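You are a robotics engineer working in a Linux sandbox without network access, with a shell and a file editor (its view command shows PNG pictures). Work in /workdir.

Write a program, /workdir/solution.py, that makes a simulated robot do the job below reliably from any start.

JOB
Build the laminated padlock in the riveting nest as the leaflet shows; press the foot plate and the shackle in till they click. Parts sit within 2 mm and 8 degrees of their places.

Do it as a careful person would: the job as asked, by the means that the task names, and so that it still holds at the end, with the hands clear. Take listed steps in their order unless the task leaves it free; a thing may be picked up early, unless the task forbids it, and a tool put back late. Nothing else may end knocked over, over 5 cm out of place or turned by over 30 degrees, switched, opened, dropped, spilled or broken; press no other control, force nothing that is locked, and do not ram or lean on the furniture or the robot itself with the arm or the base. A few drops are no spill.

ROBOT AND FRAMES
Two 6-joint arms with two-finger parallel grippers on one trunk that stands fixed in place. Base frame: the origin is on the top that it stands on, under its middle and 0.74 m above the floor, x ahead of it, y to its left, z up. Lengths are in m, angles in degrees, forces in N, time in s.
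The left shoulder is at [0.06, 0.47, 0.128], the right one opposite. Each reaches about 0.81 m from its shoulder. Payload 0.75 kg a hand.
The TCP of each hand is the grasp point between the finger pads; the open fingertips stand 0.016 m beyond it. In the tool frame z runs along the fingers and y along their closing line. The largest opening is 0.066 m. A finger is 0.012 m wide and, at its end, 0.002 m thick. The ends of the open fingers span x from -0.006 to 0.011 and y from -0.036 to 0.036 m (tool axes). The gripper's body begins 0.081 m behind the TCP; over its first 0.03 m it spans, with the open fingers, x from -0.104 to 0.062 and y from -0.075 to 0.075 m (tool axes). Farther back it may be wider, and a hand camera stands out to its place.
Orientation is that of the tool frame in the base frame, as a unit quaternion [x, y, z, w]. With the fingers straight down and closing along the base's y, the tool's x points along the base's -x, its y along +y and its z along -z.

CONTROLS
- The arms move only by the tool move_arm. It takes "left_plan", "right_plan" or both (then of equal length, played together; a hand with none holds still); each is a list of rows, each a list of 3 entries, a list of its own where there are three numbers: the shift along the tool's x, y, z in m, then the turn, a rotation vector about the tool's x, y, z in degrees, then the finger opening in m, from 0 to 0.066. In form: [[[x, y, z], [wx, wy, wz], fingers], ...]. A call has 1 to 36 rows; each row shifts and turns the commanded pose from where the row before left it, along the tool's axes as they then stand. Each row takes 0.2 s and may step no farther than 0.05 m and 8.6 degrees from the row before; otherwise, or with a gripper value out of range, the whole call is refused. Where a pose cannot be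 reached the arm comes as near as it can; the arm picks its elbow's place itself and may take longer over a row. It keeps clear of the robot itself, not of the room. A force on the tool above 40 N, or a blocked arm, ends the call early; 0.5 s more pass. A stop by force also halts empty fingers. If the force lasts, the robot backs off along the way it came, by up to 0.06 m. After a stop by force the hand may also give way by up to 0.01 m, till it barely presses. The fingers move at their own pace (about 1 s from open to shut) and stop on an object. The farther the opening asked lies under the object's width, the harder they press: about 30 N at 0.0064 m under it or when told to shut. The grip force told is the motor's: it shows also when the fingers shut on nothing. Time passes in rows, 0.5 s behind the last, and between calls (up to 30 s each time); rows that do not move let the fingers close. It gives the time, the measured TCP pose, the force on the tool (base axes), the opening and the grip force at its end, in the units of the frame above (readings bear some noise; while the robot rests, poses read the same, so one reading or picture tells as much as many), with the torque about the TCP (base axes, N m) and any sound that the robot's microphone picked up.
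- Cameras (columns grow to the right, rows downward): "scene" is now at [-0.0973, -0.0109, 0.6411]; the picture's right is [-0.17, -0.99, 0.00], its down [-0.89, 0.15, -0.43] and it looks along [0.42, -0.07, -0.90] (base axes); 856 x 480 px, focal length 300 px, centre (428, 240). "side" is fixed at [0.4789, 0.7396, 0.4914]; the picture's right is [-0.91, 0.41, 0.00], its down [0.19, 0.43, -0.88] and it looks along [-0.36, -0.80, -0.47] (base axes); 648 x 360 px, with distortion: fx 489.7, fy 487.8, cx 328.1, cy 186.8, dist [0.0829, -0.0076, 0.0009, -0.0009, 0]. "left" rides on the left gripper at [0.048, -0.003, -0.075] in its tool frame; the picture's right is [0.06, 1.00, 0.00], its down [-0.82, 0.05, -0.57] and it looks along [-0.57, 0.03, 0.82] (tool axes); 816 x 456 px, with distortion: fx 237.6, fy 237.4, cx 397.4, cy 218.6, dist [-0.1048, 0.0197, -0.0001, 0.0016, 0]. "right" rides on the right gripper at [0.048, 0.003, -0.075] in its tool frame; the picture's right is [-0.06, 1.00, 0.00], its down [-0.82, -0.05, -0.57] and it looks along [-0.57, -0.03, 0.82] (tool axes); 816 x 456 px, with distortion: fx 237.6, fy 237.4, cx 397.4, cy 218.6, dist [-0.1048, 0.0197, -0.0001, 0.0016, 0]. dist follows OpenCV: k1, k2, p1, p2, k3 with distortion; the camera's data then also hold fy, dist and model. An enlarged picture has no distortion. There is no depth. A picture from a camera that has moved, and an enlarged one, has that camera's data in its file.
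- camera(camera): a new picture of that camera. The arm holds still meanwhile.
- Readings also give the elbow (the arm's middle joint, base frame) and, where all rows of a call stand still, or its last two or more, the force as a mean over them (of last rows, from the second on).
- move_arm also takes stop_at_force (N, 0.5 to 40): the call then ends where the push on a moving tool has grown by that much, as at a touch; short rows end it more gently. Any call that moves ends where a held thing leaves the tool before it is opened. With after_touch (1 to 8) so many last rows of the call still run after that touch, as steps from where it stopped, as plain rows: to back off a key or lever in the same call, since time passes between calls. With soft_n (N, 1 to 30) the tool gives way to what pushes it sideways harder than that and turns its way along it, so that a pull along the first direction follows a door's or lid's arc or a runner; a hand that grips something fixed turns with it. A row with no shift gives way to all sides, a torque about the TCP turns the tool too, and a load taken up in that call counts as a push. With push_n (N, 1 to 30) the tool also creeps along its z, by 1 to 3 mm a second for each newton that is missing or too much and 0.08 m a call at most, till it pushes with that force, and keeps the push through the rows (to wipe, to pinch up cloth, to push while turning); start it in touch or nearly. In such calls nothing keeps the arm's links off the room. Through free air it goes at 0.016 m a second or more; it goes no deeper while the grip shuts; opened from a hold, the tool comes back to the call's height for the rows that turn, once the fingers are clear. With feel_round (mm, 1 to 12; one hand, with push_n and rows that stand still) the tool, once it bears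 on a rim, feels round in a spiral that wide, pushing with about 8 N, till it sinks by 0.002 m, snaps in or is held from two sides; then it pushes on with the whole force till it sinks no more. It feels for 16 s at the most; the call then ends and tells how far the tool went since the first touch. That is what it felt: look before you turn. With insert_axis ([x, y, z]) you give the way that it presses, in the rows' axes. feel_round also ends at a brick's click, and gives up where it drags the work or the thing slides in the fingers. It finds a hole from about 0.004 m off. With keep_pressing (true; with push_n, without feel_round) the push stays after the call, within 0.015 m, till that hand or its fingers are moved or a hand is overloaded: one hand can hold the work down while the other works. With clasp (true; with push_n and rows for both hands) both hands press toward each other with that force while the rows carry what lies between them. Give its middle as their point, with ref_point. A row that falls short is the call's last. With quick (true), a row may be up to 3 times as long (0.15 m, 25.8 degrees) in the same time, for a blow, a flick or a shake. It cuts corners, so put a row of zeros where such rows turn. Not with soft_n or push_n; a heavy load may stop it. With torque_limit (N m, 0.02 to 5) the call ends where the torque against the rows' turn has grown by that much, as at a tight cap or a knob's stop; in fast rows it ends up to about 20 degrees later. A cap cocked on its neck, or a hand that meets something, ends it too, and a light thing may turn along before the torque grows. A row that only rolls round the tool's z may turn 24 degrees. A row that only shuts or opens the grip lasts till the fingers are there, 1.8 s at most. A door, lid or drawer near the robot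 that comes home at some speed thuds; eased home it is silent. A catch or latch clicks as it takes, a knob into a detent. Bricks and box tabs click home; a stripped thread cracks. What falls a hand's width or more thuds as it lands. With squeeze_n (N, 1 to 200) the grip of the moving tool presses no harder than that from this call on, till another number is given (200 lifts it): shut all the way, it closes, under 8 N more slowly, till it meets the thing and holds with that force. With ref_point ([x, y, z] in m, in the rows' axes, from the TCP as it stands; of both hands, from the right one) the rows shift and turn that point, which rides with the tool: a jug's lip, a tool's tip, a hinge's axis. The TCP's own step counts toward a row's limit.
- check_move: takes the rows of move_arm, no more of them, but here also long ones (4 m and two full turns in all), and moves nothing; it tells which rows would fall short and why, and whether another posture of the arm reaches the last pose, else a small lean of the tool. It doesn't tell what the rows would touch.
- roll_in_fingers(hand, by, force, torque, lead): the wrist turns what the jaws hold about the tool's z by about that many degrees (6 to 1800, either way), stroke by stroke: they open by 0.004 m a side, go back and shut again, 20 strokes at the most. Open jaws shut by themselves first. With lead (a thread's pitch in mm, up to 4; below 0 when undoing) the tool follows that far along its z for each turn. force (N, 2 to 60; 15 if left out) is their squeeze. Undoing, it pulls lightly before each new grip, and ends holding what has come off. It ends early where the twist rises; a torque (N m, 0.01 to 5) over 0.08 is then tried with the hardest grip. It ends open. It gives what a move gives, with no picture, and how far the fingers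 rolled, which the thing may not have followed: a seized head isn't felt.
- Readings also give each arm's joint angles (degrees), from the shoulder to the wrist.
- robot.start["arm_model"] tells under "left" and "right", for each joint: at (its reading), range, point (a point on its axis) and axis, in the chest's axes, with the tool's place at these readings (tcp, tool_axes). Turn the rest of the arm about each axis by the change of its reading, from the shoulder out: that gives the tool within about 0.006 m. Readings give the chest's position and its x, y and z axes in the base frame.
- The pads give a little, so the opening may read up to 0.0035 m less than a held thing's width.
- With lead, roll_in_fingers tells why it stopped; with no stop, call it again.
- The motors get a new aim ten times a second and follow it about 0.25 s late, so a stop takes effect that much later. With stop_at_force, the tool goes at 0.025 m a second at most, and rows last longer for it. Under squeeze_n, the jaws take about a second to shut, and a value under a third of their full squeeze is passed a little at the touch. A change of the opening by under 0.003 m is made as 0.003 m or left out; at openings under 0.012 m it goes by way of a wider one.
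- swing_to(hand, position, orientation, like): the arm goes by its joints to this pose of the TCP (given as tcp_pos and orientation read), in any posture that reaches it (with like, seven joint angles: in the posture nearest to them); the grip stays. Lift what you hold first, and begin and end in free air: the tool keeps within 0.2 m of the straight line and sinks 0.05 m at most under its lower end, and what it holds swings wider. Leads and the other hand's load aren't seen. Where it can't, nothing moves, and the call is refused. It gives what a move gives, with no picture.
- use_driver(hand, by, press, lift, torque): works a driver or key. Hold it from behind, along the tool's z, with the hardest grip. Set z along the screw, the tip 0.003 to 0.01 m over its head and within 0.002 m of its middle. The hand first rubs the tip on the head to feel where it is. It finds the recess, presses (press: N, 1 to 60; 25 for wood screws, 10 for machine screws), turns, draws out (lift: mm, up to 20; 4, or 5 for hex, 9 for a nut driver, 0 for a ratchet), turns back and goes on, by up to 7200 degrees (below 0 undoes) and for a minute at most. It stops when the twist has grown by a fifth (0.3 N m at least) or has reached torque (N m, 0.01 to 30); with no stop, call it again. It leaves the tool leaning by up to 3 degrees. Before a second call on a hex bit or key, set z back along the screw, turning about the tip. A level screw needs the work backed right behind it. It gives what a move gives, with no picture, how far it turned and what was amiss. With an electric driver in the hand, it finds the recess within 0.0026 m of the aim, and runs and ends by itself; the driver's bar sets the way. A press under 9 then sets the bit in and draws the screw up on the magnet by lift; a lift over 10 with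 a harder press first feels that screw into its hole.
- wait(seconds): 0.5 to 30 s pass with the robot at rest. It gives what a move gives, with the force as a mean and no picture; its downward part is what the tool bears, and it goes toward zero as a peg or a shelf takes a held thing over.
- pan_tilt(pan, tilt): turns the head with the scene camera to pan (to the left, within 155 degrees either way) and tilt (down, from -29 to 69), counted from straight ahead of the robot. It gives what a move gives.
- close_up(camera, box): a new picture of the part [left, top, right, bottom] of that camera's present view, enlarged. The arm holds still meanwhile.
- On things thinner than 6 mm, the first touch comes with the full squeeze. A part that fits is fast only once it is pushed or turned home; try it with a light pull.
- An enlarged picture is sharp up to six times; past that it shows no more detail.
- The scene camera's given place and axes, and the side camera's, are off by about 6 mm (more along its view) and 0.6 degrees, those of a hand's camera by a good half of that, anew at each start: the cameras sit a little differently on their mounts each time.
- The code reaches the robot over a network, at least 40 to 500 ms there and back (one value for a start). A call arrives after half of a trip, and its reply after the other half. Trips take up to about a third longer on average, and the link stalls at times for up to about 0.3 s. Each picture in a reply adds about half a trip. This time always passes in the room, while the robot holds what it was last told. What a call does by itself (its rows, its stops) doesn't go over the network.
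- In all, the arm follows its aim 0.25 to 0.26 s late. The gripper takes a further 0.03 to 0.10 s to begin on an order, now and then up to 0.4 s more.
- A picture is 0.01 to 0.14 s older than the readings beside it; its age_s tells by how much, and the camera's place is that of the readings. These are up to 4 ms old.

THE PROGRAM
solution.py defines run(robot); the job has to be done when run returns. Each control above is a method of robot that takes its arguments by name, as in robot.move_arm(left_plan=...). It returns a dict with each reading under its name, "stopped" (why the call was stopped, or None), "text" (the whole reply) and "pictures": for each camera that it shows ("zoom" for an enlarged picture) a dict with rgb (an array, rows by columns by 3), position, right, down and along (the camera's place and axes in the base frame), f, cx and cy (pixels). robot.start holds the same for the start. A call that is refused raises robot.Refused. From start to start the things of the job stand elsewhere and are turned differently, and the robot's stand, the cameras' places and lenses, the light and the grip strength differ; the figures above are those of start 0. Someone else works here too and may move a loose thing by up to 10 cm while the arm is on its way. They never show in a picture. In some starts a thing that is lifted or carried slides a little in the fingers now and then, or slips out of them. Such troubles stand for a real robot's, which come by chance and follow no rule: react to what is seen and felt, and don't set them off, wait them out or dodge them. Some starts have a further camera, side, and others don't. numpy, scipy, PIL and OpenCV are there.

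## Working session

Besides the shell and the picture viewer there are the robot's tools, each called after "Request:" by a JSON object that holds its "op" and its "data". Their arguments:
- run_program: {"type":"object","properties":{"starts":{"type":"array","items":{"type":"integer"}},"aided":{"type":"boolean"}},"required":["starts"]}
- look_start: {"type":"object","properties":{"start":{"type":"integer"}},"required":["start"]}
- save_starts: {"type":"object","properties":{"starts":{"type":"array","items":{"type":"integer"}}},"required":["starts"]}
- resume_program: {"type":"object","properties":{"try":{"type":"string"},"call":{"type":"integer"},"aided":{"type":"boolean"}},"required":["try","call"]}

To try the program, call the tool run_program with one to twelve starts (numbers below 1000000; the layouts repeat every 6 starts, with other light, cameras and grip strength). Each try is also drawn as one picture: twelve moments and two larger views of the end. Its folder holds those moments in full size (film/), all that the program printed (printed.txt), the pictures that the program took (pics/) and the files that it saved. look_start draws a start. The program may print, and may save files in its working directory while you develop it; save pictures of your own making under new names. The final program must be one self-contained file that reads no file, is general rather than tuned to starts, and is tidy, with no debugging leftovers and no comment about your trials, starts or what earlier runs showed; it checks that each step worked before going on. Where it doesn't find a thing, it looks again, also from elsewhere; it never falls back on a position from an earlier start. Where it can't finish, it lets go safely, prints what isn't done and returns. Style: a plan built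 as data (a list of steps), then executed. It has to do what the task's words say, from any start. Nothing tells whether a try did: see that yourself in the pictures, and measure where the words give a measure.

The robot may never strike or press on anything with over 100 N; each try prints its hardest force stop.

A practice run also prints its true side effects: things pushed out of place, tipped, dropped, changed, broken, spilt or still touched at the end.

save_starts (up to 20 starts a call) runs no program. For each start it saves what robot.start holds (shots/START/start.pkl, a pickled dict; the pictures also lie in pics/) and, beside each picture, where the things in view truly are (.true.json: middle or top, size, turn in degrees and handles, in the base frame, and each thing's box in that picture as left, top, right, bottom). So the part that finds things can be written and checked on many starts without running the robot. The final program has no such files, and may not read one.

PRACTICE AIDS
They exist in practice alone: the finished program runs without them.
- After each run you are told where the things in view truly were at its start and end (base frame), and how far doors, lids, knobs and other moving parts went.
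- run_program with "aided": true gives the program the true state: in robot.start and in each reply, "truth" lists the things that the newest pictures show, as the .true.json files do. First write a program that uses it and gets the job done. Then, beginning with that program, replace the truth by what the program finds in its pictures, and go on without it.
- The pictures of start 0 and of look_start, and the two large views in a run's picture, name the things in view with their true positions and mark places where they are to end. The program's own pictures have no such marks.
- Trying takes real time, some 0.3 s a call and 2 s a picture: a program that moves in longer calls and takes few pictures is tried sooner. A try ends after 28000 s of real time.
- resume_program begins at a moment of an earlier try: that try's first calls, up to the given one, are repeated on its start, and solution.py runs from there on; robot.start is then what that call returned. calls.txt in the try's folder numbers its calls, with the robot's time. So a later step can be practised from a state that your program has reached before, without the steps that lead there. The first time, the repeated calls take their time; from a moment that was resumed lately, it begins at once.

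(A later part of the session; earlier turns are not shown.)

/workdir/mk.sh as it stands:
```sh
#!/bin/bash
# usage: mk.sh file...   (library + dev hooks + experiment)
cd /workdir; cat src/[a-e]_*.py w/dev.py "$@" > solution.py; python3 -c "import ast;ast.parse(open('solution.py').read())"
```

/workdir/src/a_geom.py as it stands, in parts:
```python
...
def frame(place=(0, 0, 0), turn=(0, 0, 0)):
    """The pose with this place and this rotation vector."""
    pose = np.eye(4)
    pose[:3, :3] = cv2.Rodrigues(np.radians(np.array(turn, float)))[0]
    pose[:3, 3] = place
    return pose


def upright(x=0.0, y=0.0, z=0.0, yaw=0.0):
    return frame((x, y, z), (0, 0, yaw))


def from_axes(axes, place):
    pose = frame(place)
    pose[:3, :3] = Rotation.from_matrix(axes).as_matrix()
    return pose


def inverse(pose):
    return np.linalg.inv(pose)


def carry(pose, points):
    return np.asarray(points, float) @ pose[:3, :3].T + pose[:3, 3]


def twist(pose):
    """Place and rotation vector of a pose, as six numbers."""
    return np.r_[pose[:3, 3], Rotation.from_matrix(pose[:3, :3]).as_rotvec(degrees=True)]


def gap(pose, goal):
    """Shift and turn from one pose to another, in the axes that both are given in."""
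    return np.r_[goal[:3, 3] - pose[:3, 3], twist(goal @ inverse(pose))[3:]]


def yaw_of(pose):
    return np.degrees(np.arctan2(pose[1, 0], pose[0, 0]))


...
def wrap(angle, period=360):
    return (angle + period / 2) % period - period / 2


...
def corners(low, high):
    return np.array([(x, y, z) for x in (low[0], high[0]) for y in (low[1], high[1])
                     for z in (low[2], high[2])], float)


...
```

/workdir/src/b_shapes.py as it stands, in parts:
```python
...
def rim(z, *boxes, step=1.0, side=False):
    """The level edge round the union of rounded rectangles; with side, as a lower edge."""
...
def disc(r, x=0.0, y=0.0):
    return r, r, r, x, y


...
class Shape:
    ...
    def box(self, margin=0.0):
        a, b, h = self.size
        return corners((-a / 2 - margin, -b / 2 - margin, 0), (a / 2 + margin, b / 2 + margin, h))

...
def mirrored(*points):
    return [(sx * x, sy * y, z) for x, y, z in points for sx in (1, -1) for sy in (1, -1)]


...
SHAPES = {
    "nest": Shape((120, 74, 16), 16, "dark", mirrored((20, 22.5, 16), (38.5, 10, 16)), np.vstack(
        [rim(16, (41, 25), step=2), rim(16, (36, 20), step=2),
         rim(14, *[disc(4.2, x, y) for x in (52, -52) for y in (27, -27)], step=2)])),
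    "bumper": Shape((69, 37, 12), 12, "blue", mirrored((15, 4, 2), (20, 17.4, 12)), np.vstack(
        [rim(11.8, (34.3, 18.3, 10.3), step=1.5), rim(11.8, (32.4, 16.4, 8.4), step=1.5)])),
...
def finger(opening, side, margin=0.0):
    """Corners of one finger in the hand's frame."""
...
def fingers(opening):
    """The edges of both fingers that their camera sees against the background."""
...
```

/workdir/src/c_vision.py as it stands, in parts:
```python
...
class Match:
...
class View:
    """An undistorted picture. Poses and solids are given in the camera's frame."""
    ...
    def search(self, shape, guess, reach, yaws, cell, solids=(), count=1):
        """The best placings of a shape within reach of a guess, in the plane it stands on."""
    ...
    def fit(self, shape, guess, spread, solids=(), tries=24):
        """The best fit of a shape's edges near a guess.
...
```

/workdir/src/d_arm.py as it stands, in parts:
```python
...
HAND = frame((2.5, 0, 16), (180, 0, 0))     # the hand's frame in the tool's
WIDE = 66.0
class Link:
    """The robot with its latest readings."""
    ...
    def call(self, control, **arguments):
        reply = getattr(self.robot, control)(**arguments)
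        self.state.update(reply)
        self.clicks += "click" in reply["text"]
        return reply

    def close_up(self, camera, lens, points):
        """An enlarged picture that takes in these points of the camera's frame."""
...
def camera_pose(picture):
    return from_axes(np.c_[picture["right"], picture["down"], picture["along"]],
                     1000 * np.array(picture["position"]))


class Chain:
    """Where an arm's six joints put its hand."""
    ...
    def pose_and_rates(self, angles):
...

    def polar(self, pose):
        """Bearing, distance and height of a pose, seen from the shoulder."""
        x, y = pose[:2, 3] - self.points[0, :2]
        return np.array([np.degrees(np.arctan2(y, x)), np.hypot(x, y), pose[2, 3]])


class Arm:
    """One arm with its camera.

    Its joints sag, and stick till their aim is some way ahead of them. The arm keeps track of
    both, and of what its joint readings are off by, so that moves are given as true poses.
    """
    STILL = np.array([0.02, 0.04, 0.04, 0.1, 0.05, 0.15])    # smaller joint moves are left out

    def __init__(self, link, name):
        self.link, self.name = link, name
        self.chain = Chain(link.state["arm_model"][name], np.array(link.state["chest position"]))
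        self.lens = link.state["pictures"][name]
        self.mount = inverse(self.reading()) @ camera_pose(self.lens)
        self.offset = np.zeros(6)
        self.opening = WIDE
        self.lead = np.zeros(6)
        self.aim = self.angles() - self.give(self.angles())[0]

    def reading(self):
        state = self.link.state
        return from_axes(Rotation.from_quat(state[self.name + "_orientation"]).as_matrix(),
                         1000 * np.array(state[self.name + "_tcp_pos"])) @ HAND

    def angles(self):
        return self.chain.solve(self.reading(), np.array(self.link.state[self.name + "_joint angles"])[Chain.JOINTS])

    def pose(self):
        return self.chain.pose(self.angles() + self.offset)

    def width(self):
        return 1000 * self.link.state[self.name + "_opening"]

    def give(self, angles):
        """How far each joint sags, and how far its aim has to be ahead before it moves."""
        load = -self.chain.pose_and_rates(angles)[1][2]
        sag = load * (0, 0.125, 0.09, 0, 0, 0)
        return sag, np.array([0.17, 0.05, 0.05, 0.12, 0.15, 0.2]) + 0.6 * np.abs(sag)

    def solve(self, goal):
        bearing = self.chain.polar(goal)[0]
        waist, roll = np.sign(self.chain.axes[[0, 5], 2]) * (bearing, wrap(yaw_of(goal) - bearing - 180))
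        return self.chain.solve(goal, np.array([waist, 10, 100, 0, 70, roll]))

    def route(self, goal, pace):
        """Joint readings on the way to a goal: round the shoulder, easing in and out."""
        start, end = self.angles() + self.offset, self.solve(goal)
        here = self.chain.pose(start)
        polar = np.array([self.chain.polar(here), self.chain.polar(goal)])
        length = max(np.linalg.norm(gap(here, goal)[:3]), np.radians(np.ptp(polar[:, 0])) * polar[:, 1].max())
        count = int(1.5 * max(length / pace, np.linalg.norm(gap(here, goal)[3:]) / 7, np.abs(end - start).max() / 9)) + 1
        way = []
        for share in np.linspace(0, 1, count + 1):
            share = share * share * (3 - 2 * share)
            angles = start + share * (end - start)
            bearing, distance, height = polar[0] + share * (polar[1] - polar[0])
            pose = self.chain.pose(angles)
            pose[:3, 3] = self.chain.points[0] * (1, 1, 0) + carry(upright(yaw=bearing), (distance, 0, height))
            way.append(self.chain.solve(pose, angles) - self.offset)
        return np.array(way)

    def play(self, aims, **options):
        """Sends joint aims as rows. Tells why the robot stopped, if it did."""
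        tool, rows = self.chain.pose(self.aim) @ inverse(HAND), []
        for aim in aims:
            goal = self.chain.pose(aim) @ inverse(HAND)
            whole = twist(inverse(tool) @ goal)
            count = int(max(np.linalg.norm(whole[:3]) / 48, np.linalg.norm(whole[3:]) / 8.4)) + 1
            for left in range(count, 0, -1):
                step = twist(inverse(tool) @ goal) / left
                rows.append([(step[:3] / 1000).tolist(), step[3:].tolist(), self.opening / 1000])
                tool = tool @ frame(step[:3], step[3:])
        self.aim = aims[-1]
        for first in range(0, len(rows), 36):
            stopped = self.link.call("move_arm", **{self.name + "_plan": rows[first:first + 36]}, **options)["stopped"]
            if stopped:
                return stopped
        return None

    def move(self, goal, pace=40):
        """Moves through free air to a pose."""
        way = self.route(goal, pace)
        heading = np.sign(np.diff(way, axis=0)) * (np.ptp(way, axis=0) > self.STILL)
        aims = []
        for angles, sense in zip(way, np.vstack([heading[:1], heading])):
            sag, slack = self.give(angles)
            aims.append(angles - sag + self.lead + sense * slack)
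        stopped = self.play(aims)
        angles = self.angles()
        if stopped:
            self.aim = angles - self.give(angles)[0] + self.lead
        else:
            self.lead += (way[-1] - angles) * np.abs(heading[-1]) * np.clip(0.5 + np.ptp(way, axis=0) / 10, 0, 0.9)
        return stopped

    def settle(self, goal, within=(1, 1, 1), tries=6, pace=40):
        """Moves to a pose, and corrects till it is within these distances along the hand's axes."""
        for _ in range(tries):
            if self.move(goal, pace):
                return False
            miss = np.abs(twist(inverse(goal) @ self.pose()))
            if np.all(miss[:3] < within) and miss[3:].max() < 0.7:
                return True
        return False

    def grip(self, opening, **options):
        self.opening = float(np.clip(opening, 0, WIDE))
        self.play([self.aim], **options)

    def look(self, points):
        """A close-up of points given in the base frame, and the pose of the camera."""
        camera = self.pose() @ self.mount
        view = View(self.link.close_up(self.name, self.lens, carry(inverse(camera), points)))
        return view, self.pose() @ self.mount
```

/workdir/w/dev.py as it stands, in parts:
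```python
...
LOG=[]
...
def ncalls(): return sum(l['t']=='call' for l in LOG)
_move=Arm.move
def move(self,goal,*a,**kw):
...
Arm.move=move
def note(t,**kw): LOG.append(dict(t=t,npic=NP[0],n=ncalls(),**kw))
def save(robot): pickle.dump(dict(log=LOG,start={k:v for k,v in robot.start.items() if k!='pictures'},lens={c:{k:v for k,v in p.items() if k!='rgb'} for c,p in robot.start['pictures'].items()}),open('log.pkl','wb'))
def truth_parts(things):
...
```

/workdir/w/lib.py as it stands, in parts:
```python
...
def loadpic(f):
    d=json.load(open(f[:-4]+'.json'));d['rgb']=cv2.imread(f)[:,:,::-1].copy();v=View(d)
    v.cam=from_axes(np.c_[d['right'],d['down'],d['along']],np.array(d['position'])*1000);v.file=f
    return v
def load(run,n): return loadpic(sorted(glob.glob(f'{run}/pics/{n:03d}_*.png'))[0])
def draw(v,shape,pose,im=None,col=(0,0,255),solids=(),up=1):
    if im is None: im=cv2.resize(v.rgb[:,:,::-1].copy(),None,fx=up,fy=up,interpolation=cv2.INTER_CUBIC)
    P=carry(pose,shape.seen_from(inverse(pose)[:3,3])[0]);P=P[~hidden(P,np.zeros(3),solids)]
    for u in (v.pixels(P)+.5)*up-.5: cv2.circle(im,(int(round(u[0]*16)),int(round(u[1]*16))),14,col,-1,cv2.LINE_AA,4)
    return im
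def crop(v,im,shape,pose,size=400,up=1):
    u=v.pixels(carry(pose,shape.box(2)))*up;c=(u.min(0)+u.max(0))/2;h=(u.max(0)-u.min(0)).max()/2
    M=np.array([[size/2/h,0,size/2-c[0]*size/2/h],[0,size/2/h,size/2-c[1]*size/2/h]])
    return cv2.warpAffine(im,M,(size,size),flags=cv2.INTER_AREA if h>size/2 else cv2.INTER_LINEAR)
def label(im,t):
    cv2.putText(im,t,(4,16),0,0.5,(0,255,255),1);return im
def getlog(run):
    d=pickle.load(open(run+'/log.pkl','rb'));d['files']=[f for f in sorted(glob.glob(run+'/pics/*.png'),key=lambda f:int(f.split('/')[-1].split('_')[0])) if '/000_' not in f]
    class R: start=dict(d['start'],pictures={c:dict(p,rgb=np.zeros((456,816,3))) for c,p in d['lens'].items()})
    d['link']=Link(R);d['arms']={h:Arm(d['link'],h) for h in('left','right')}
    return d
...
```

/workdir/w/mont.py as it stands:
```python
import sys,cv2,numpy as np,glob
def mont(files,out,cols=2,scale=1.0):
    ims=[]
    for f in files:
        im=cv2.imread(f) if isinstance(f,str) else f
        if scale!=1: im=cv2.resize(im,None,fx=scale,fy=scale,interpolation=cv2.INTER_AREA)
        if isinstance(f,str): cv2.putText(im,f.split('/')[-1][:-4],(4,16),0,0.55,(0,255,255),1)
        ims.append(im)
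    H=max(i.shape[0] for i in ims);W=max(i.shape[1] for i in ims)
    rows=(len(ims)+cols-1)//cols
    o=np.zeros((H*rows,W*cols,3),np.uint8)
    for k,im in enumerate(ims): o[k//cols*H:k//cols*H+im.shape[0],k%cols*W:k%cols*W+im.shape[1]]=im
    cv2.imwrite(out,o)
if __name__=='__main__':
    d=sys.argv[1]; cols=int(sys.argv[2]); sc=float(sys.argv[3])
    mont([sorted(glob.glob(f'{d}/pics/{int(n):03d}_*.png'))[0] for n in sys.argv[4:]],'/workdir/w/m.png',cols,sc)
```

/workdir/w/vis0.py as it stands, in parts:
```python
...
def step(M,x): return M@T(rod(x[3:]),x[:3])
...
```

View /workdir/w/m.png

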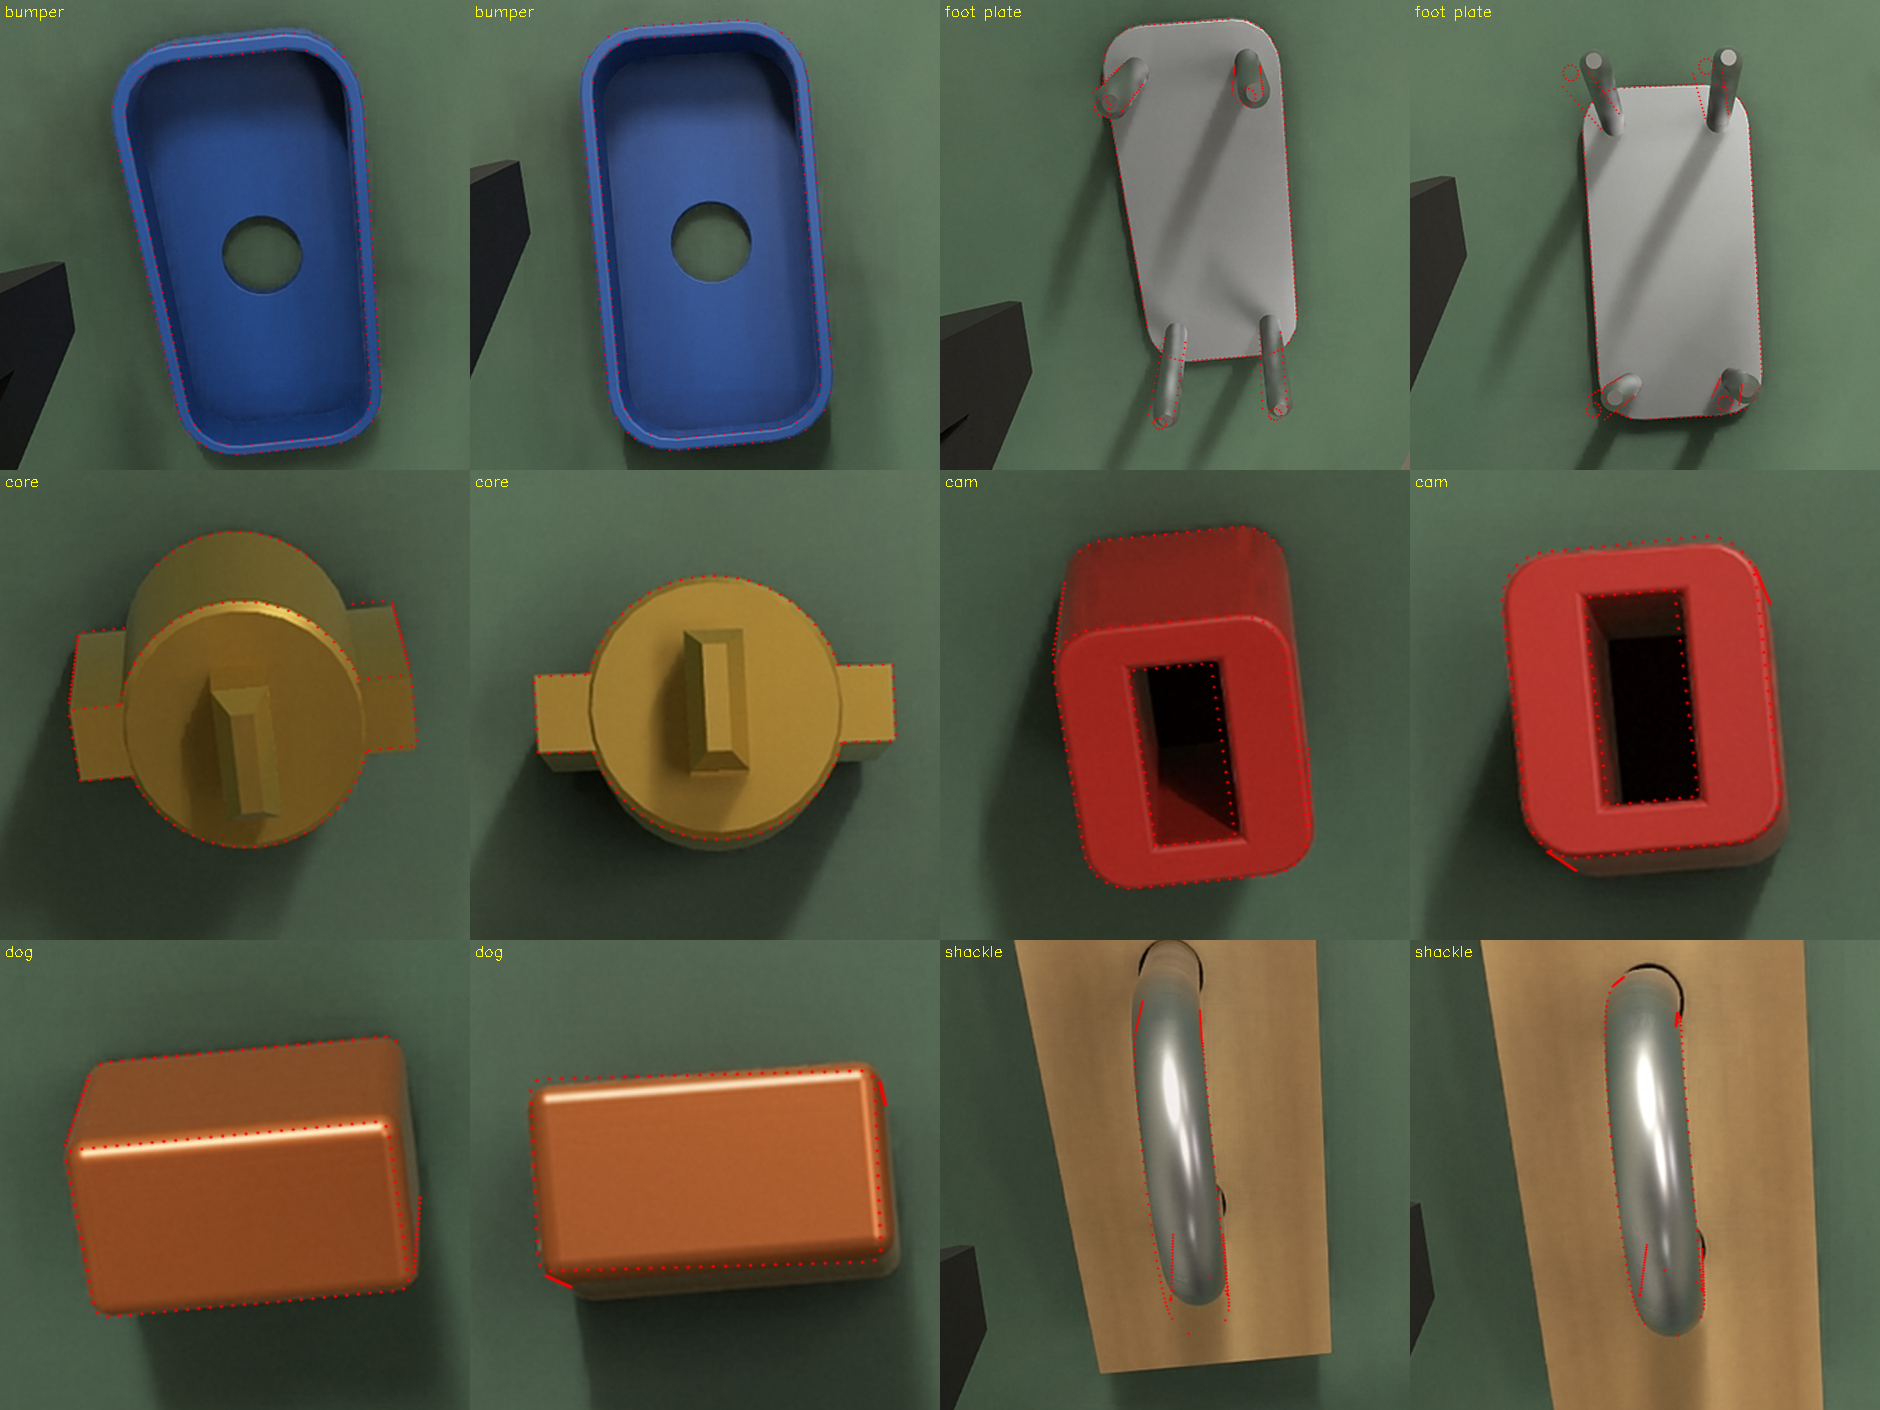

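```bash
cd /workdir && python3 - <<'E'
import re
s=open('src/d_arm.py').read()
head=s[:s.index('class Arm:')]
head=head.replace('''    def polar(self, pose):
        """Bearing, distance and height of a pose, seen from the shoulder."""
        x, y = pose[:2, 3] - self.points[0, :2]
        return np.array([np.degrees(np.arctan2(y, x)), np.hypot(x, y), pose[2, 3]])
''','''    def polar(self, pose):
        """Bearing and distance of a pose, seen from the shoulder."""
        x, y = pose[:2, 3] - self.points[0, :2]
        return np.degrees(np.arctan2(y, x)), np.hypot(x, y)
''')
arm='''class Arm:
    """One arm with its camera.

    Its joints sag, and stick till their aim is some way ahead of them. The arm keeps track of
    both, and of what its readings are off by, so that moves are given as true poses.
    """
    STILL = np.array([0.03, 0.04, 0.06, 0.15, 0.1, 0.15])       # smaller joint moves are left out
    RUN_UP = np.array([0.8, -1.2, -1.5, 1.5, 1.5, 2.0])         # enough for every joint to slide
    DOUBT = np.array([2, 0.7, 0.7, 3, 3, 3, 1, 1, 1.5, 0.6, 0.6, 0.6, 6, 6, 4])

    def __init__(self, link, name):
        self.link, self.name = link, name
        self.chain = Chain(link.state["arm_model"][name], np.array(link.state["chest position"]))
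        self.lens = link.state["pictures"][name]
        self.mount = inverse(self.reading()) @ camera_pose(self.lens)
        self.error = np.zeros(15)       # of the six joints, the hand's pose and the shoulder's place
        self.sightings = []
        self.lead = np.zeros((2, 6))    # what each joint needs beyond the rule, going down and going up
        self.opening = WIDE
        self.aim = self.aim_for(self.angles(), np.zeros(6))

    def reading(self):
        state = self.link.state
        return from_axes(Rotation.from_quat(state[self.name + "_orientation"]).as_matrix(),
                         1000 * np.array(state[self.name + "_tcp_pos"])) @ HAND

    def angles(self):
        return self.chain.solve(self.reading(), np.array(self.link.state[self.name + "_joint angles"])[Chain.JOINTS])

    def width(self):
        return 1000 * self.link.state[self.name + "_opening"]

    def pose(self, angles=None):
        joints, shift, turn, shoulder = np.split(self.error, [6, 9, 12])
        angles = self.angles() if angles is None else angles
        return frame(shoulder) @ self.chain.pose(angles + joints) @ frame(shift, turn)

    def solve(self, goal):
        """The joint readings that bring the hand to a pose."""
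        joints, shift, turn, shoulder = np.split(self.error, [6, 9, 12])
        bearing = self.chain.polar(goal)[0]
        waist, roll = np.sign(self.chain.axes[[0, 5], 2]) * (bearing, wrap(yaw_of(goal) - bearing - 180))
        goal = frame(-shoulder) @ goal @ inverse(frame(shift, turn))
        return self.chain.solve(goal, np.array([waist, 10, 100, 0, 70, roll])) - joints

    def learn(self, seen, truly, spread):
        """Takes in that what it sees at one pose truly stands at another, within this spread."""
        self.sightings.append((self.angles(), inverse(self.pose()) @ seen, truly, np.array(spread, float)))
        for _ in range(3):
            rows, misses = [np.diag(1 / self.DOUBT)], [-self.error / self.DOUBT]
            for angles, from_hand, place, allowed in self.sightings:
                hand = self.pose(angles)
                rates = np.c_[self.chain.pose_and_rates(angles + self.error[:6])[1],
                              np.kron(np.eye(2), hand[:3, :3]), np.eye(6, 3)]
                rates[:3] += np.radians(np.cross(rates[3:].T, hand[:3, :3] @ from_hand[:3, 3])).T
                miss = gap(hand @ from_hand, place)
                weight = 1 / np.sqrt(allowed ** 2 + (miss / 2) ** 2)
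                rows.append(rates * weight[:, None])
                misses.append(miss * weight)
            self.error = self.error + np.linalg.lstsq(np.vstack(rows), np.hstack(misses), rcond=None)[0]

    def aim_for(self, angles, sense):
        """The aim that brings each joint to its angle going up (1) or down (-1), or holds it there (0)."""
        sag = -self.chain.pose_and_rates(angles)[1][2] * (0, 0.125, 0.09, 0, 0, 0)
        slack = np.array([0.17, 0.05, 0.05, 0.12, 0.15, 0.2]) + 0.6 * np.abs(sag)
        return angles - sag + sense * slack + ((1 - sense) * self.lead[0] + (1 + sense) * self.lead[1]) / 2

    def swing(self, aim):
        tool = self.chain.pose(aim) @ inverse(HAND)
        self.aim = aim
        return self.link.call("swing_to", hand=self.name, position=(tool[:3, 3] / 1000).tolist(),
                              orientation=Rotation.from_matrix(tool[:3, :3]).as_quat().tolist(),
                              like=np.insert(aim, 2, 0).tolist())["stopped"]

    def go(self, angles, free=True):
        """Brings the joints to these readings. In free air it learns from how far they miss."""
        way = angles - self.angles()
        sense = np.sign(way) * (np.abs(way) > self.STILL)
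        stopped = self.swing(self.aim_for(angles, sense))
        if free and not stopped:
            gain = np.clip(np.abs(way) - 0.4, 0, 0.7)
            self.lead += np.clip(angles - self.angles(), -0.5, 0.5) * gain * (0.7 * np.array([sense < 0, sense > 0]) + 0.3)

    def move(self, goal, free=True):
        self.go(self.solve(goal), free)

    def rest(self):
        """Takes the strain off all joints where they stand."""
        self.swing(self.aim_for(self.angles(), np.zeros(6)))

    def land(self, goal, within, tries=6):
        """Comes down to a pose with a run-up, till it is within these distances along the hand's axes."""
        angles = self.solve(goal)
        for _ in range(tries):
            self.go(angles + self.RUN_UP)
            self.go(angles)
            if np.all(np.abs(twist(inverse(goal) @ self.pose())[:3]) < within):
                return True
        return False

    def rows(self, steps, **options):
        """Plays shifts and turns, given in the hand's axes."""
        plan = [[(np.array(step[:3]) * (1, -1, -1) / 1000).tolist(), (np.array(step[3:]) * (1.0, -1, -1)).tolist(),
                 self.opening / 1000] for step in steps]
        return self.link.call("move_arm", **{self.name + "_plan": plan}, **options)

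    def grip(self, opening, **options):
        self.opening = float(np.clip(opening, 0, WIDE))
        self.rows([np.zeros(6)], **options)

    def look(self, points):
        """A close-up of points given in the base frame, and the pose of the camera."""
        camera = self.pose() @ self.mount
        view = View(self.link.close_up(self.name, self.lens, carry(inverse(camera), points)))
        return view, self.pose() @ self.mount

    def finger_solids(self):
        return [carry(self.pose(), finger(self.width(), side, 0.7)) for side in (1, -1)]
'''
open('src/d_arm.py','w').write(head+arm)
s=open('src/b_shapes.py').read()
old=s[s.index('    "nest": Shape('):s.index('    "bumper": Shape(')]
s=s.replace(old,'''    "nest": Shape((122, 74, 18), 18, "dark", mirrored((20, 22.5, 18), (38.5, 10, 18)), np.vstack(
        [rim(18, (41, 25), step=2), rim(18, (36, 20), step=2),
         rim(17.7, *[disc(5.5, x, y) for x in (52, -52) for y in (27, -27)], step=2)])),
''')
open('src/b_shapes.py','w').write(s)
s=open('w/dev.py').read()
a=s.index('_move=Arm.move');b=s.index('def note(')
s=s[:a]+'''_go=Arm.go
def go(self,angles,free=True):
    q0=self.angles();lead=self.lead.copy()
    _go(self,angles,free)
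    LOG.append(dict(t='move',arm=self.name,q0=q0,goal=angles,q=self.angles(),aim=self.aim.copy(),lead=lead,free=free,miss=twist(inverse(self.pose(angles))@self.pose()),n=ncalls()))
Arm.go=go
'''+s[b:]
open('w/dev.py','w').write(s)
E
python3 - <<'E'
import sys;sys.path.insert(0,'/workdir/w')
from lib import *
d=getlog('runs/014_start0')
for h,a in d['arms'].items():
    print(a.chain.axes, a.chain.home)
    G=upright(105,5,40,90 if h=='left' else -90);q=a.solve(G);print(q)
    R=a.chain.pose_and_rates(q)[1];print(np.kron(np.eye(2),G[:3,:3].T)@R)
    print(twist(inverse(G)@a.pose(q+a.RUN_UP)))
import pickle
print(pickle.load(open('runs/014_start0/log.pkl','rb'))['start']['arm_model']['left']['range'])
E
```

```text
[[ 0.    0.   -1.  ]
 [ 0.51  0.86  0.  ]
 [ 0.51  0.86  0.  ]
 [-0.86  0.51  0.02]
 [ 0.51  0.86 -0.  ]
 [ 0.01 -0.01  1.  ]] [30.59  7.22 83.84  0.   89.92 30.36]
[84.5  27.42 84.35 -0.01 68.28 -5.54]
[[-0.79  1.53  5.68 -0.34  3.75 -0.  ]
 [ 8.11  0.15  0.55  3.5   0.36  0.04]
 [ 0.   -8.15 -4.82 -0.    0.04  0.  ]
 [ 0.    0.1   0.1   0.92  0.1  -0.  ]
 [ 0.   -1.   -1.    0.09 -1.   -0.  ]
 [-1.    0.   -0.    0.37  0.    1.  ]]
[-5.43 11.52 17.25  1.32  1.3   1.7 ]
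[[ 0.    0.    1.  ]
 [-0.81  0.58  0.  ]
 [-0.81  0.58  0.  ]
 [ 0.58  0.8   0.16]
 [-0.81  0.58  0.  ]
 [-0.01 -0.01 -1.  ]] [ 54.33  28.82  51.8    0.17 100.45  53.97]
[84.63 29.3  81.18 -0.01 69.57 -5.42]
[[-0.79  1.53  5.57 -0.33  3.75  0.  ]
 [-8.29 -0.14 -0.52 -3.53 -0.35 -0.04]
 [ 0.   -8.33 -4.86 -0.01  0.04 -0.  ]
 [ 0.   -0.09 -0.09 -0.93 -0.09  0.  ]
 [ 0.   -1.   -1.    0.09 -1.    0.  ]
 [ 1.    0.   -0.   -0.35 -0.   -1.  ]]
[ -5.25 -11.73  17.52  -1.34   1.3   -1.67]
[[-175.0, 175.0], [-104.0, 70.0], [0.0, 0.0], [2.0, 178.0], [-175.0, 175.0], [-105.0, 126.0], [-175.0, 175.0]]
```

```bash
cd /workdir && sed -i 's/RUN_UP = np.array(\[0.8, -1.2, -1.5, 1.5, 1.5, 2.0\])         # enough for every joint to slide/RUN_UP = np.array([0.6, -1.3, -1.3, -1.4, 2.5, 1.5])        # straight up, with every joint sliding/' src/d_arm.py && cat > w/p0.py <<'E'
# ---- prototype
SAFE=125
def level(P,z=None): return upright(P[0,3],P[1,3],P[2,3] if z is None else z,yaw_of(P))
def turned(P,yaw):
    return P@upright(yaw=180) if abs(wrap(yaw_of(P)-yaw))>90 else P
def sight(arm,kind,guess,spread,reach=0,turn=0,solids=(),tries=24,tag=''):
    S=SHAPES[kind]
    view,camera=arm.look(carry(guess,S.box(reach+4)))
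    sol=[carry(inverse(camera),s) for s in list(solids)+arm.finger_solids()]
    near=inverse(camera)@guess
    if reach: near=view.search(S,near,reach,np.arange(-turn,turn+1,3),1.0 if S.size[0]>30 else 0.6,sol)[0].pose
    m=view.fit(S,near,spread,sol,tries)
    note('sight',arm=arm.name,kind=kind,guess=inverse(camera)@guess,near=near,pose=m.pose,score=m.score,sol=sol,camera=camera,hand=arm.pose(),q=arm.angles(),spread=spread,tag=tag,w=arm.width())
    print('  %d %s %s %.2f'%(ncalls(),tag,kind,m.score),twist(inverse(guess)@camera@m.pose))
    return Match(camera@m.pose,m.score)
def travel(arm,goal):
    here=arm.pose()
    top=max(SAFE,goal[2,3])
    if here[2,3]<top-10: arm.move(level(here,top))
    way=[np.array([max(P[0,3],130),P[1,3]]) for P in(here,goal)]
    if min(here[0,3],goal[0,3])<90 and np.linalg.norm(gap(here,goal)[:2])>60:
        mid=(way[0]+way[1])/2
        arm.go(np.r_[arm.solve(upright(*mid,top,180))[:5],(arm.angles()[5]+arm.solve(goal)[5])/2])
    arm.move(level(goal,top))
def park(arm): travel(arm,upright(300,470*arm.side,200,180))
def calibrate(arm,nest):
    S=fingers(arm.width());view,_=arm.look(carry(arm.pose(),corners((-15,-45,-5),(10,45,20))))
    m=max([view.search(S,inverse(arm.mount)@upright(z=z),9,[0],0.5)[0] for z in range(-8,9,2)],key=lambda m:m.score)
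    m=view.fit(S,m.pose,(2,2,2,.7,.7,.7),tries=12);arm.mount=inverse(m.pose);print('fingers',arm.name,'%.2f'%m.score)
    N=turned(nest,90*arm.side)
    for k,(x,y,z,yaw,tilt) in enumerate([(30,20,135,0,0),(40,25,110,55,0),(40,-5,110,-55,0),(15,5,70,0,0)]):
        G=upright(nest[0,3]+x,nest[1,3]+y*arm.side,z,yaw_of(N)+yaw*arm.side)
        travel(arm,G) if k==0 else arm.move(G)
        m=sight(arm,'nest',N,(5,5,8,4,4,4) if k==0 else (3,3,3,2,2,2),28 if k<3 else 8,12 if k<3 else 3,tries=40,tag='cal')
        if m.score>0.5: arm.learn(m.pose,N,(.5,.5,.5,.3,.3,.3))
    print('err',arm.error)
GRASP={'bumper':(0,6.5,37),'foot plate':(0,0.7,32),'bore plate':(0,0.3,32),'latch plate':(0,0.3,32),'shackle plate':(0,0.3,32),'core':(0,9.5,19),'cam':(0,5.5,10),'dog':(0,5.5,14),'shackle':(0,58,9.5)}
def choose_yaw(arm,P):
    bearing=arm.chain.polar(P)[0]
    P=turned(P,bearing+180)
    far=carry(P,(-104,0,0))
    if far[0]<-40 and carry(P,(104,0,0))[0]>far[0]: P=P@upright(yaw=180)
    return P
def pick(arm,kind,P,grasp=None,width=None,squeeze=200):
    x,z,w=GRASP[kind];G=upright(x,0,z) if grasp is None else grasp;w=width or w
    big=SHAPES[kind].size[0]>60
    P=choose_yaw(arm,P)
    if arm.opening<WIDE: arm.grip(WIDE)
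    travel(arm,P@upright(x=10))
    m=sight(arm,kind,P,(3,3,3,1.5,1.5,3) if big else (2,2,1.5,.7,.7,3),22,9,tag='far')
    if big and m.score>0.6: arm.learn(m.pose,level(m.pose,P[2,3]),(50,50,.6,.4,.4,50));m.pose=arm.pose()@arm.sightings[-1][1]
    Q=level(m.pose,P[2,3])
    arm.move(Q@upright(z=max(SHAPES[kind].size[2]+12,25)))
    m=sight(arm,kind,Q,(2,2,2,1,1,2) if big else (1.5,1.5,1,.6,.6,2),4,3,tag='near')
    if big and m.score>0.6: arm.learn(m.pose,level(m.pose,P[2,3]),(50,50,.4,.3,.3,50));m.pose=arm.pose()@arm.sightings[-1][1]
    Q=level(m.pose)
    arm.grip(min(w+20,WIDE))
    ok=arm.land(Q@G,(.6,.6,.5),3);print('  landed',ok,twist(inverse(Q@G)@arm.pose()))
    arm.rest()
    arm.grip(0,squeeze_n=squeeze);print('  gripped %.1f %.1f'%(arm.width(),arm.link.state[arm.name+'_grip_force']),twist(inverse(Q@G)@arm.pose()))
    held=inverse(arm.pose())@Q;held[1,3]=-G[1,3] if grasp is None else held[1,3]
    return held
def in_hand(arm,kind,held,tag='held'):
    m=sight(arm,kind,arm.pose()@held,(1.5,.5,1.5,1.5,1.5,1.5),tag=tag)
    return inverse(arm.pose())@m.pose
def truth_of(link):
    return [(t['name'],np.round(np.array(t['centre'])*1000),t['yaw'],t['tilt']) for t in link.state.get('truth',[]) if np.hypot(t['centre'][0]-NEST[0][0,3]/1000,t['centre'][1]-NEST[0][1,3]/1000)<0.04]
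NEST=[None]
def setup(robot):
    link=Link(robot);A={h:Arm(link,h) for h in('left','right')}
    A['left'].side,A['right'].side=1,-1
    parts=truth_parts(robot.start['truth'])
    b=[p for k,p in parts if k=='bumper'][0]
    nest=upright(195,-4,0,90) if b[1,3]<0 else upright(143,50,0,90) if abs(b[0,3]-120)<15 else upright(104,5,0,90)
    NEST[0]=nest
    return dict(link=link,A=A,parts=parts,nest=nest)
def keep(W,name):
    robot,W['link'].robot=W['link'].robot,None
    st=W['link'].state;pics=st.pop('pictures',None)
    pickle.dump(dict(link=W['link'].__dict__,A={h:{k:(v.__dict__ if k=='chain' else v) for k,v in a.__dict__.items() if k!='link'} for h,a in W['A'].items()},rest={k:v for k,v in W.items() if k not in('link','A')},n=BASE[0]+ncalls()),open('state_%s.pkl'%name,'wb'))
    W['link'].robot=robot;print('KEPT',name,'call',BASE[0]+ncalls())
BASE=[0]
def restore(robot,path):
    d=pickle.load(open(path,'rb'));link=Link.__new__(Link);link.__dict__=d['link'];link.robot=robot;A={}
    for h,x in d['A'].items():
        a=A[h]=Arm.__new__(Arm);a.__dict__=x;c=Chain.__new__(Chain);c.__dict__=x['chain'];a.chain=c;a.link=link
    BASE[0]=d['n'];NEST[0]=d['rest']['nest']
    print('restored; clock',link.state['clock'],robot.start['clock'])
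    return dict(d['rest'],link=link,A=A)
def take(W,kind,**kw):
    i=[k for k,_ in W['parts']].index(kind);P=W['parts'].pop(i)[1]
    arm=W['A']['left' if P[1,3]>30 else 'right']
    for a in W['A'].values():
        if a is not arm and abs(a.pose()[1,3])<400: park(a)
    return arm,P
E
cat > w/e13.py <<'E'
def run(robot):
    W=setup(robot);A=W['A']
    try:
        for a in A.values(): park(a)
        for h in('right','left'):
            calibrate(A[h],W['nest'])
            if h=='right': park(A[h])
        keep(W,'cal')
        arm,P=take(W,'bumper');N=turned(W['nest'],90*arm.side)
        arm.move(N@upright(z=32))
        N=sight(arm,'nest',N,(2,2,2,1,1,1),4,0,tag='target').pose
        held=pick(arm,'bumper',P,squeeze=15)
        travel(arm,N);arm.move(N@upright(z=45))
        held=in_hand(arm,'bumper',held);print('held',twist(held))
        G=N@upright(z=19)@inverse(held)
        print('land',arm.land(G,(.5,.5,.7)),twist(inverse(G)@arm.pose()))
        held=in_hand(arm,'bumper',held)
        for z in(16,14,12,10,8):
            arm.move(N@upright(z=z)@inverse(held),False);print(z,twist(inverse(N)@arm.pose()@held))
        held=in_hand(arm,'bumper',held)
        arm.rest();arm.grip(50);arm.grip(66)
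        arm.move(N@upright(z=32))
        m=sight(arm,'bumper',N@upright(z=13),(2,2,3,1,1,1),4,0,tag='placed')
        print(truth_of(W['link']))
        keep(W,'bumper')
    finally: save(robot)
E
./mk.sh w/p0.py w/e13.py
```

```text
(no output)
```

Request:
{"op": "run_program", "data": {"starts": [0], "aided": true}}

```text
start 0: the program ran to its end; ended at 70 s after 56 calls; force stops 0; side effects: none; picture: runs/018_start0/film.png
truly, at the start (base frame, m): padlock bumper middle [0.198, 0.227, 0.006], turned 78.0 degrees; bore plate middle [0.025, -0.305, 0.02], turned 175.0 degrees; bore plate middle [0.034, -0.244, 0.02], turned 170.0 degrees; bore plate middle [0.043, -0.182, 0.02], turned 173.0 degrees; bore plate middle [0.052, -0.121, 0.02], turned 169.0 degrees; latch plate middle [0.26, -0.254, 0.02], turned -167.0 degrees; latch plate middle [0.25, -0.193, 0.02], turned -172.0 degrees; latch plate middle [0.24, -0.132, 0.02], turned -169.0 degrees; shackle plate middle [0.229, -0.071, 0.02], turned -173.0 degrees; shackle plate middle [0.219, -0.01, 0.02], turned -167.0 degrees; padlock core middle [0.198, 0.064, 0.011], turned 108.0 degrees; padlock cam middle [0.106, 0.221, 0.006], turned 103.0 degrees; locking dog middle [0.159, 0.305, 0.006], turned 73.0 degrees; locking dog middle [0.028, 0.297, 0.006], turned 61.0 degrees; riveted foot plate middle [0.304, 0.237, 0.022], turned 111.0 degrees; padlock shackle middle [0.025, 0.144, 0.043], turned 77.0 degrees
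truly, at the end (base frame, m): padlock bumper middle [0.105, 0.005, 0.02], turned 90.0 degrees; bore plate middle [0.025, -0.305, 0.02], turned 175.0 degrees; bore plate middle [0.034, -0.244, 0.02], turned 170.0 degrees; bore plate middle [0.043, -0.182, 0.02], turned 173.0 degrees; bore plate middle [0.052, -0.121, 0.02], turned 169.0 degrees; latch plate middle [0.26, -0.254, 0.02], turned -167.0 degrees; latch plate middle [0.25, -0.193, 0.02], turned -172.0 degrees; latch plate middle [0.24, -0.132, 0.02], turned -169.0 degrees; shackle plate middle [0.229, -0.071, 0.02], turned -173.0 degrees; shackle plate middle [0.219, -0.01, 0.02], turned -167.0 degrees; padlock core middle [0.198, 0.064, 0.011], turned 108.0 degrees; padlock cam middle [0.106, 0.221, 0.006], turned 103.0 degrees; locking dog middle [0.159, 0.305, 0.006], turned 73.0 degrees; locking dog middle [0.028, 0.297, 0.006], turned 61.0 degrees; riveted foot plate middle [0.304, 0.237, 0.022], turned 111.0 degrees; padlock shackle middle [0.025, 0.144, 0.043], turned 77.0 degrees
fingers right 0.98
  5 cal nest 0.80 [ -2.9  -11.14   3.44  -3.06   0.66  -2.88]
  7 cal nest 0.86 [ 0.22  0.96  0.02 -0.4   0.17 -0.09]
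  9 cal nest 0.86 [-0.71 -0.2   0.12 -0.31  0.29  0.05]
  11 cal nest 0.88 [-0.13 -0.07  0.11 -0.18  0.19  0.09]
err [ 1.06  0.19  0.07 -3.46 -0.03 -1.32  0.52 -0.04  0.02 -0.04 -0.09  0.05 -0.02  1.85  0.44]
fingers left 0.98
  16 cal nest 0.84 [-5.75 16.41  5.56  4.57  1.45  5.42]
  18 cal nest 0.85 [ 0.13 -1.14  0.56  0.32  0.35  0.13]
  20 cal nest 0.92 [-0.74  0.07  0.04  0.59  0.1  -0.11]
  22 cal nest 0.86 [ 0.01 -0.07 -0.08  0.32 -0.17  0.06]
err [ 1.55  0.2   0.06 -5.05  0.24 -3.04  0.41  0.16 -0.16 -0.15 -0.19 -0.12  0.39 -3.59 -0.4 ]
KEPT cal call 22
  24 target nest 0.85 [ 0.26 -0.11  0.26  0.25 -0.06 -0.01]
  27 far bumper 0.95 [-0.78  1.45  1.3   0.11 -0.63  0.28]
  29 near bumper 0.93 [ 0.55 -0.93 -0.32  0.03 -0.57  0.25]
  landed True [ 0.42 -0.07  0.14 -0.1  -0.    0.01]
  gripped 36.3 14.9 [ 0.22  0.1  -0.88  0.07  0.02  0.16]
  40 held bumper 0.86 [-0.01 -0.06 -0.35  0.04 -0.36  0.23]
held [-0.22 -0.06 -5.97 -0.02 -0.38  0.07]
land True [ 0.07 -0.27 -0.23  0.03  0.11 -0.  ]
  45 held bumper 0.88 [ 0.02 -0.01  0.01  0.03 -0.03  0.04]
16 [-0.3  -0.56 15.61 -0.   -0.    0.1 ]
14 [-0.21 -0.39 14.69  0.09  0.07  0.08]
12 [-0.47 -0.35 14.37  0.09  0.24  0.07]
10 [-0.47 -0.35 14.27  0.09  0.24  0.07]
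8 [-0.47 -0.35 14.27  0.09  0.24  0.07]
  51 held bumper 0.85 [ 0.11 -0.    0.03  0.01 -0.61  0.03]
  56 placed bumper 0.91 [ 0.02 -0.17  0.94  0.02 -0.51  0.1 ]
[('padlock bumper', array([105.,   5.,  20.]), 90.0, 0)]
KEPT bumper call 56
```

```bash
cd /workdir && cat > w/ov.py <<'E'
# usage: ov.py run [full] cols size sel...   sel = call numbers or tags or kinds
from lib import *
run=sys.argv[1];a=sys.argv[2:];full=a[0]=='full';a=a[full:];cols,size=int(a[0]),int(a[1]);sel=a[2:]
d=pickle.load(open(run+'/log.pkl','rb'));files=[f for f in sorted(glob.glob(run+'/pics/*.png'),key=lambda f:int(f.split('/')[-1].split('_')[0])) if '/000_' not in f]
npic=max(l.get('npic',0) for l in d['log']);files=files[len(files)-npic:]
ims=[]
for l in d['log']:
    if l['t']=='sight' and (not sel or str(l['n']) in sel or l['tag'] in sel or l['kind'] in sel):
        v=loadpic(files[l['npic']-1]);S=SHAPES[l['kind']]
        if full: im=cv2.resize(draw(v,S,l['pose'],solids=l['sol']),None,fx=size/v.rgb.shape[1],fy=size/v.rgb.shape[1],interpolation=cv2.INTER_AREA)
        else: im=crop(v,draw(v,S,l['pose'],up=2,solids=l['sol']),S,l['pose'],size,2)
        ims.append(label(im,'%d %s %s %.2f'%(l['n'],l['tag'],l['kind'],l['score'])))
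mont(ims,'w/m.png',cols)
E
python3 w/ov.py runs/018_start0 full 2 700 29 40 51 56; ls runs/018_start0
```

```text
calls.txt
film
film.png
log.pkl
pics
printed.txt
solution.py
state_bumper.pkl
state_cal.pkl
```

View /workdir/w/m.png

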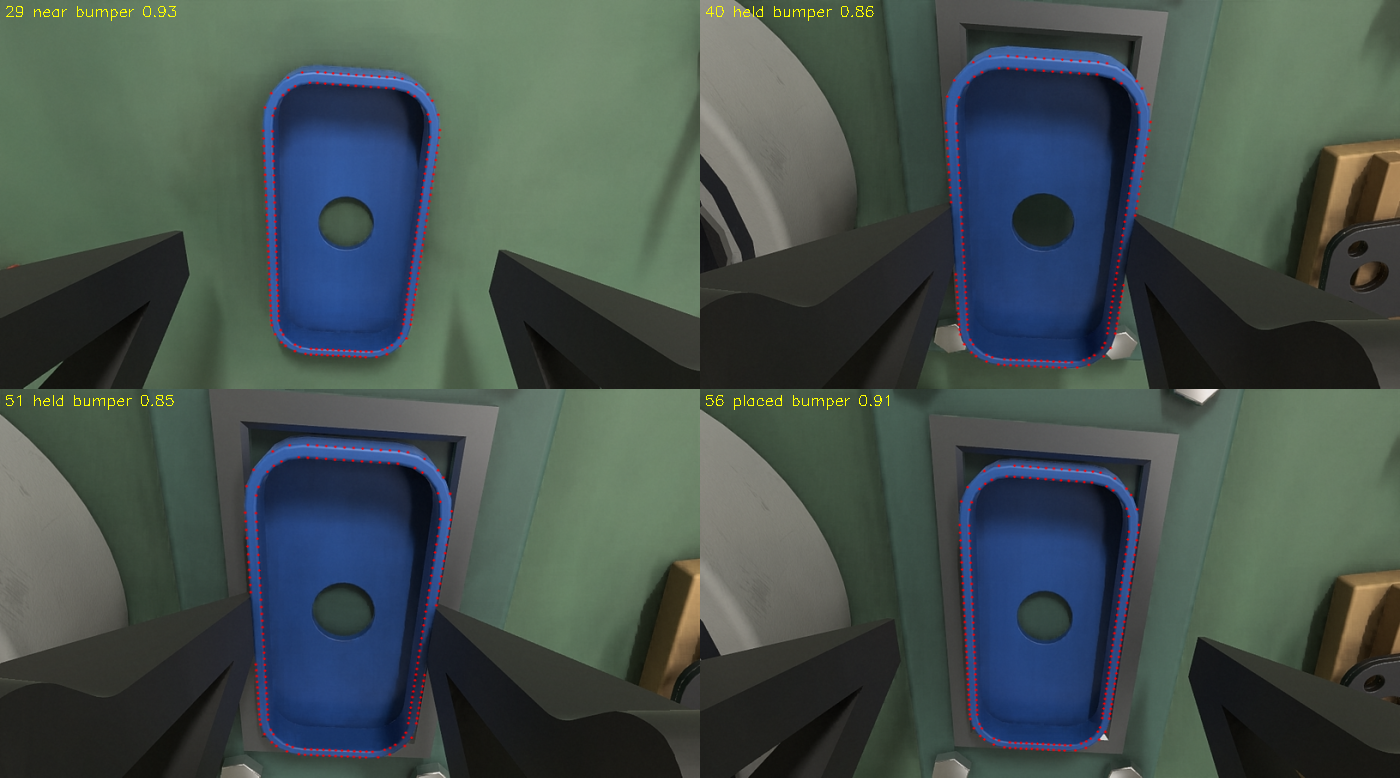

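```bash
cd /workdir && cat >> w/p0.py <<'E'
def sink(arm,mm):
    q=arm.angles();rate=-arm.chain.pose_and_rates(q)[1][2,1];q[1]+=mm/rate
    s=np.zeros(6);s[1]=np.sign(mm);arm.swing(arm.aim_for(q,s))
def hover(arm,G,mm):
    q=arm.solve(G);q[1]+=mm/arm.chain.pose_and_rates(q)[1][2,1];return arm.pose(q)
E
cat > w/e14.py <<'E'
def run(robot):
    W=restore(robot,'/workdir/runs/018_start0/state_bumper.pkl');A=W['A']
    try:
        arm,P=take(W,'foot plate');N=turned(W['nest'],90*arm.side)
        D=upright(0,0,22,-68.2)
        arm.move(N@upright(z=40)@D)
        B=sight(arm,'bumper',N@upright(z=14),(2,2,2,1,1,1),4,0,tag='target').pose
        B=level(B)
        held=pick(arm,'foot plate',P,D,58.2)
        travel(arm,B@D);arm.move(B@upright(z=30)@D)
        held=in_hand(arm,'foot plate',held);print('held',twist(held@D))
        keep(W,'foothold')
        for dx,dy in((1.5,0),(0,1.2),(0.9,0),(0,-0.8),(0.6,0),(0,0.5),(0,0)):
            G=B@upright(dx,dy,12)@inverse(held);H=hover(arm,G,1.5)
            ok=arm.land(H,(.3,.3,.7));print('land',dx,dy,ok,twist(inverse(B)@arm.pose()@held))
            sink(arm,5);print('   sunk',twist(inverse(B)@arm.pose()@held))
            h2=in_hand(arm,'foot plate',held)
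            z=(inverse(B)@arm.pose()@h2)[2,3]
            arm.move(B@upright(z=18)@inverse(held),False)
        print(truth_of(W['link']))
    finally: save(robot)
E
./mk.sh w/p0.py w/e14.py
```

```text
(no output)
```

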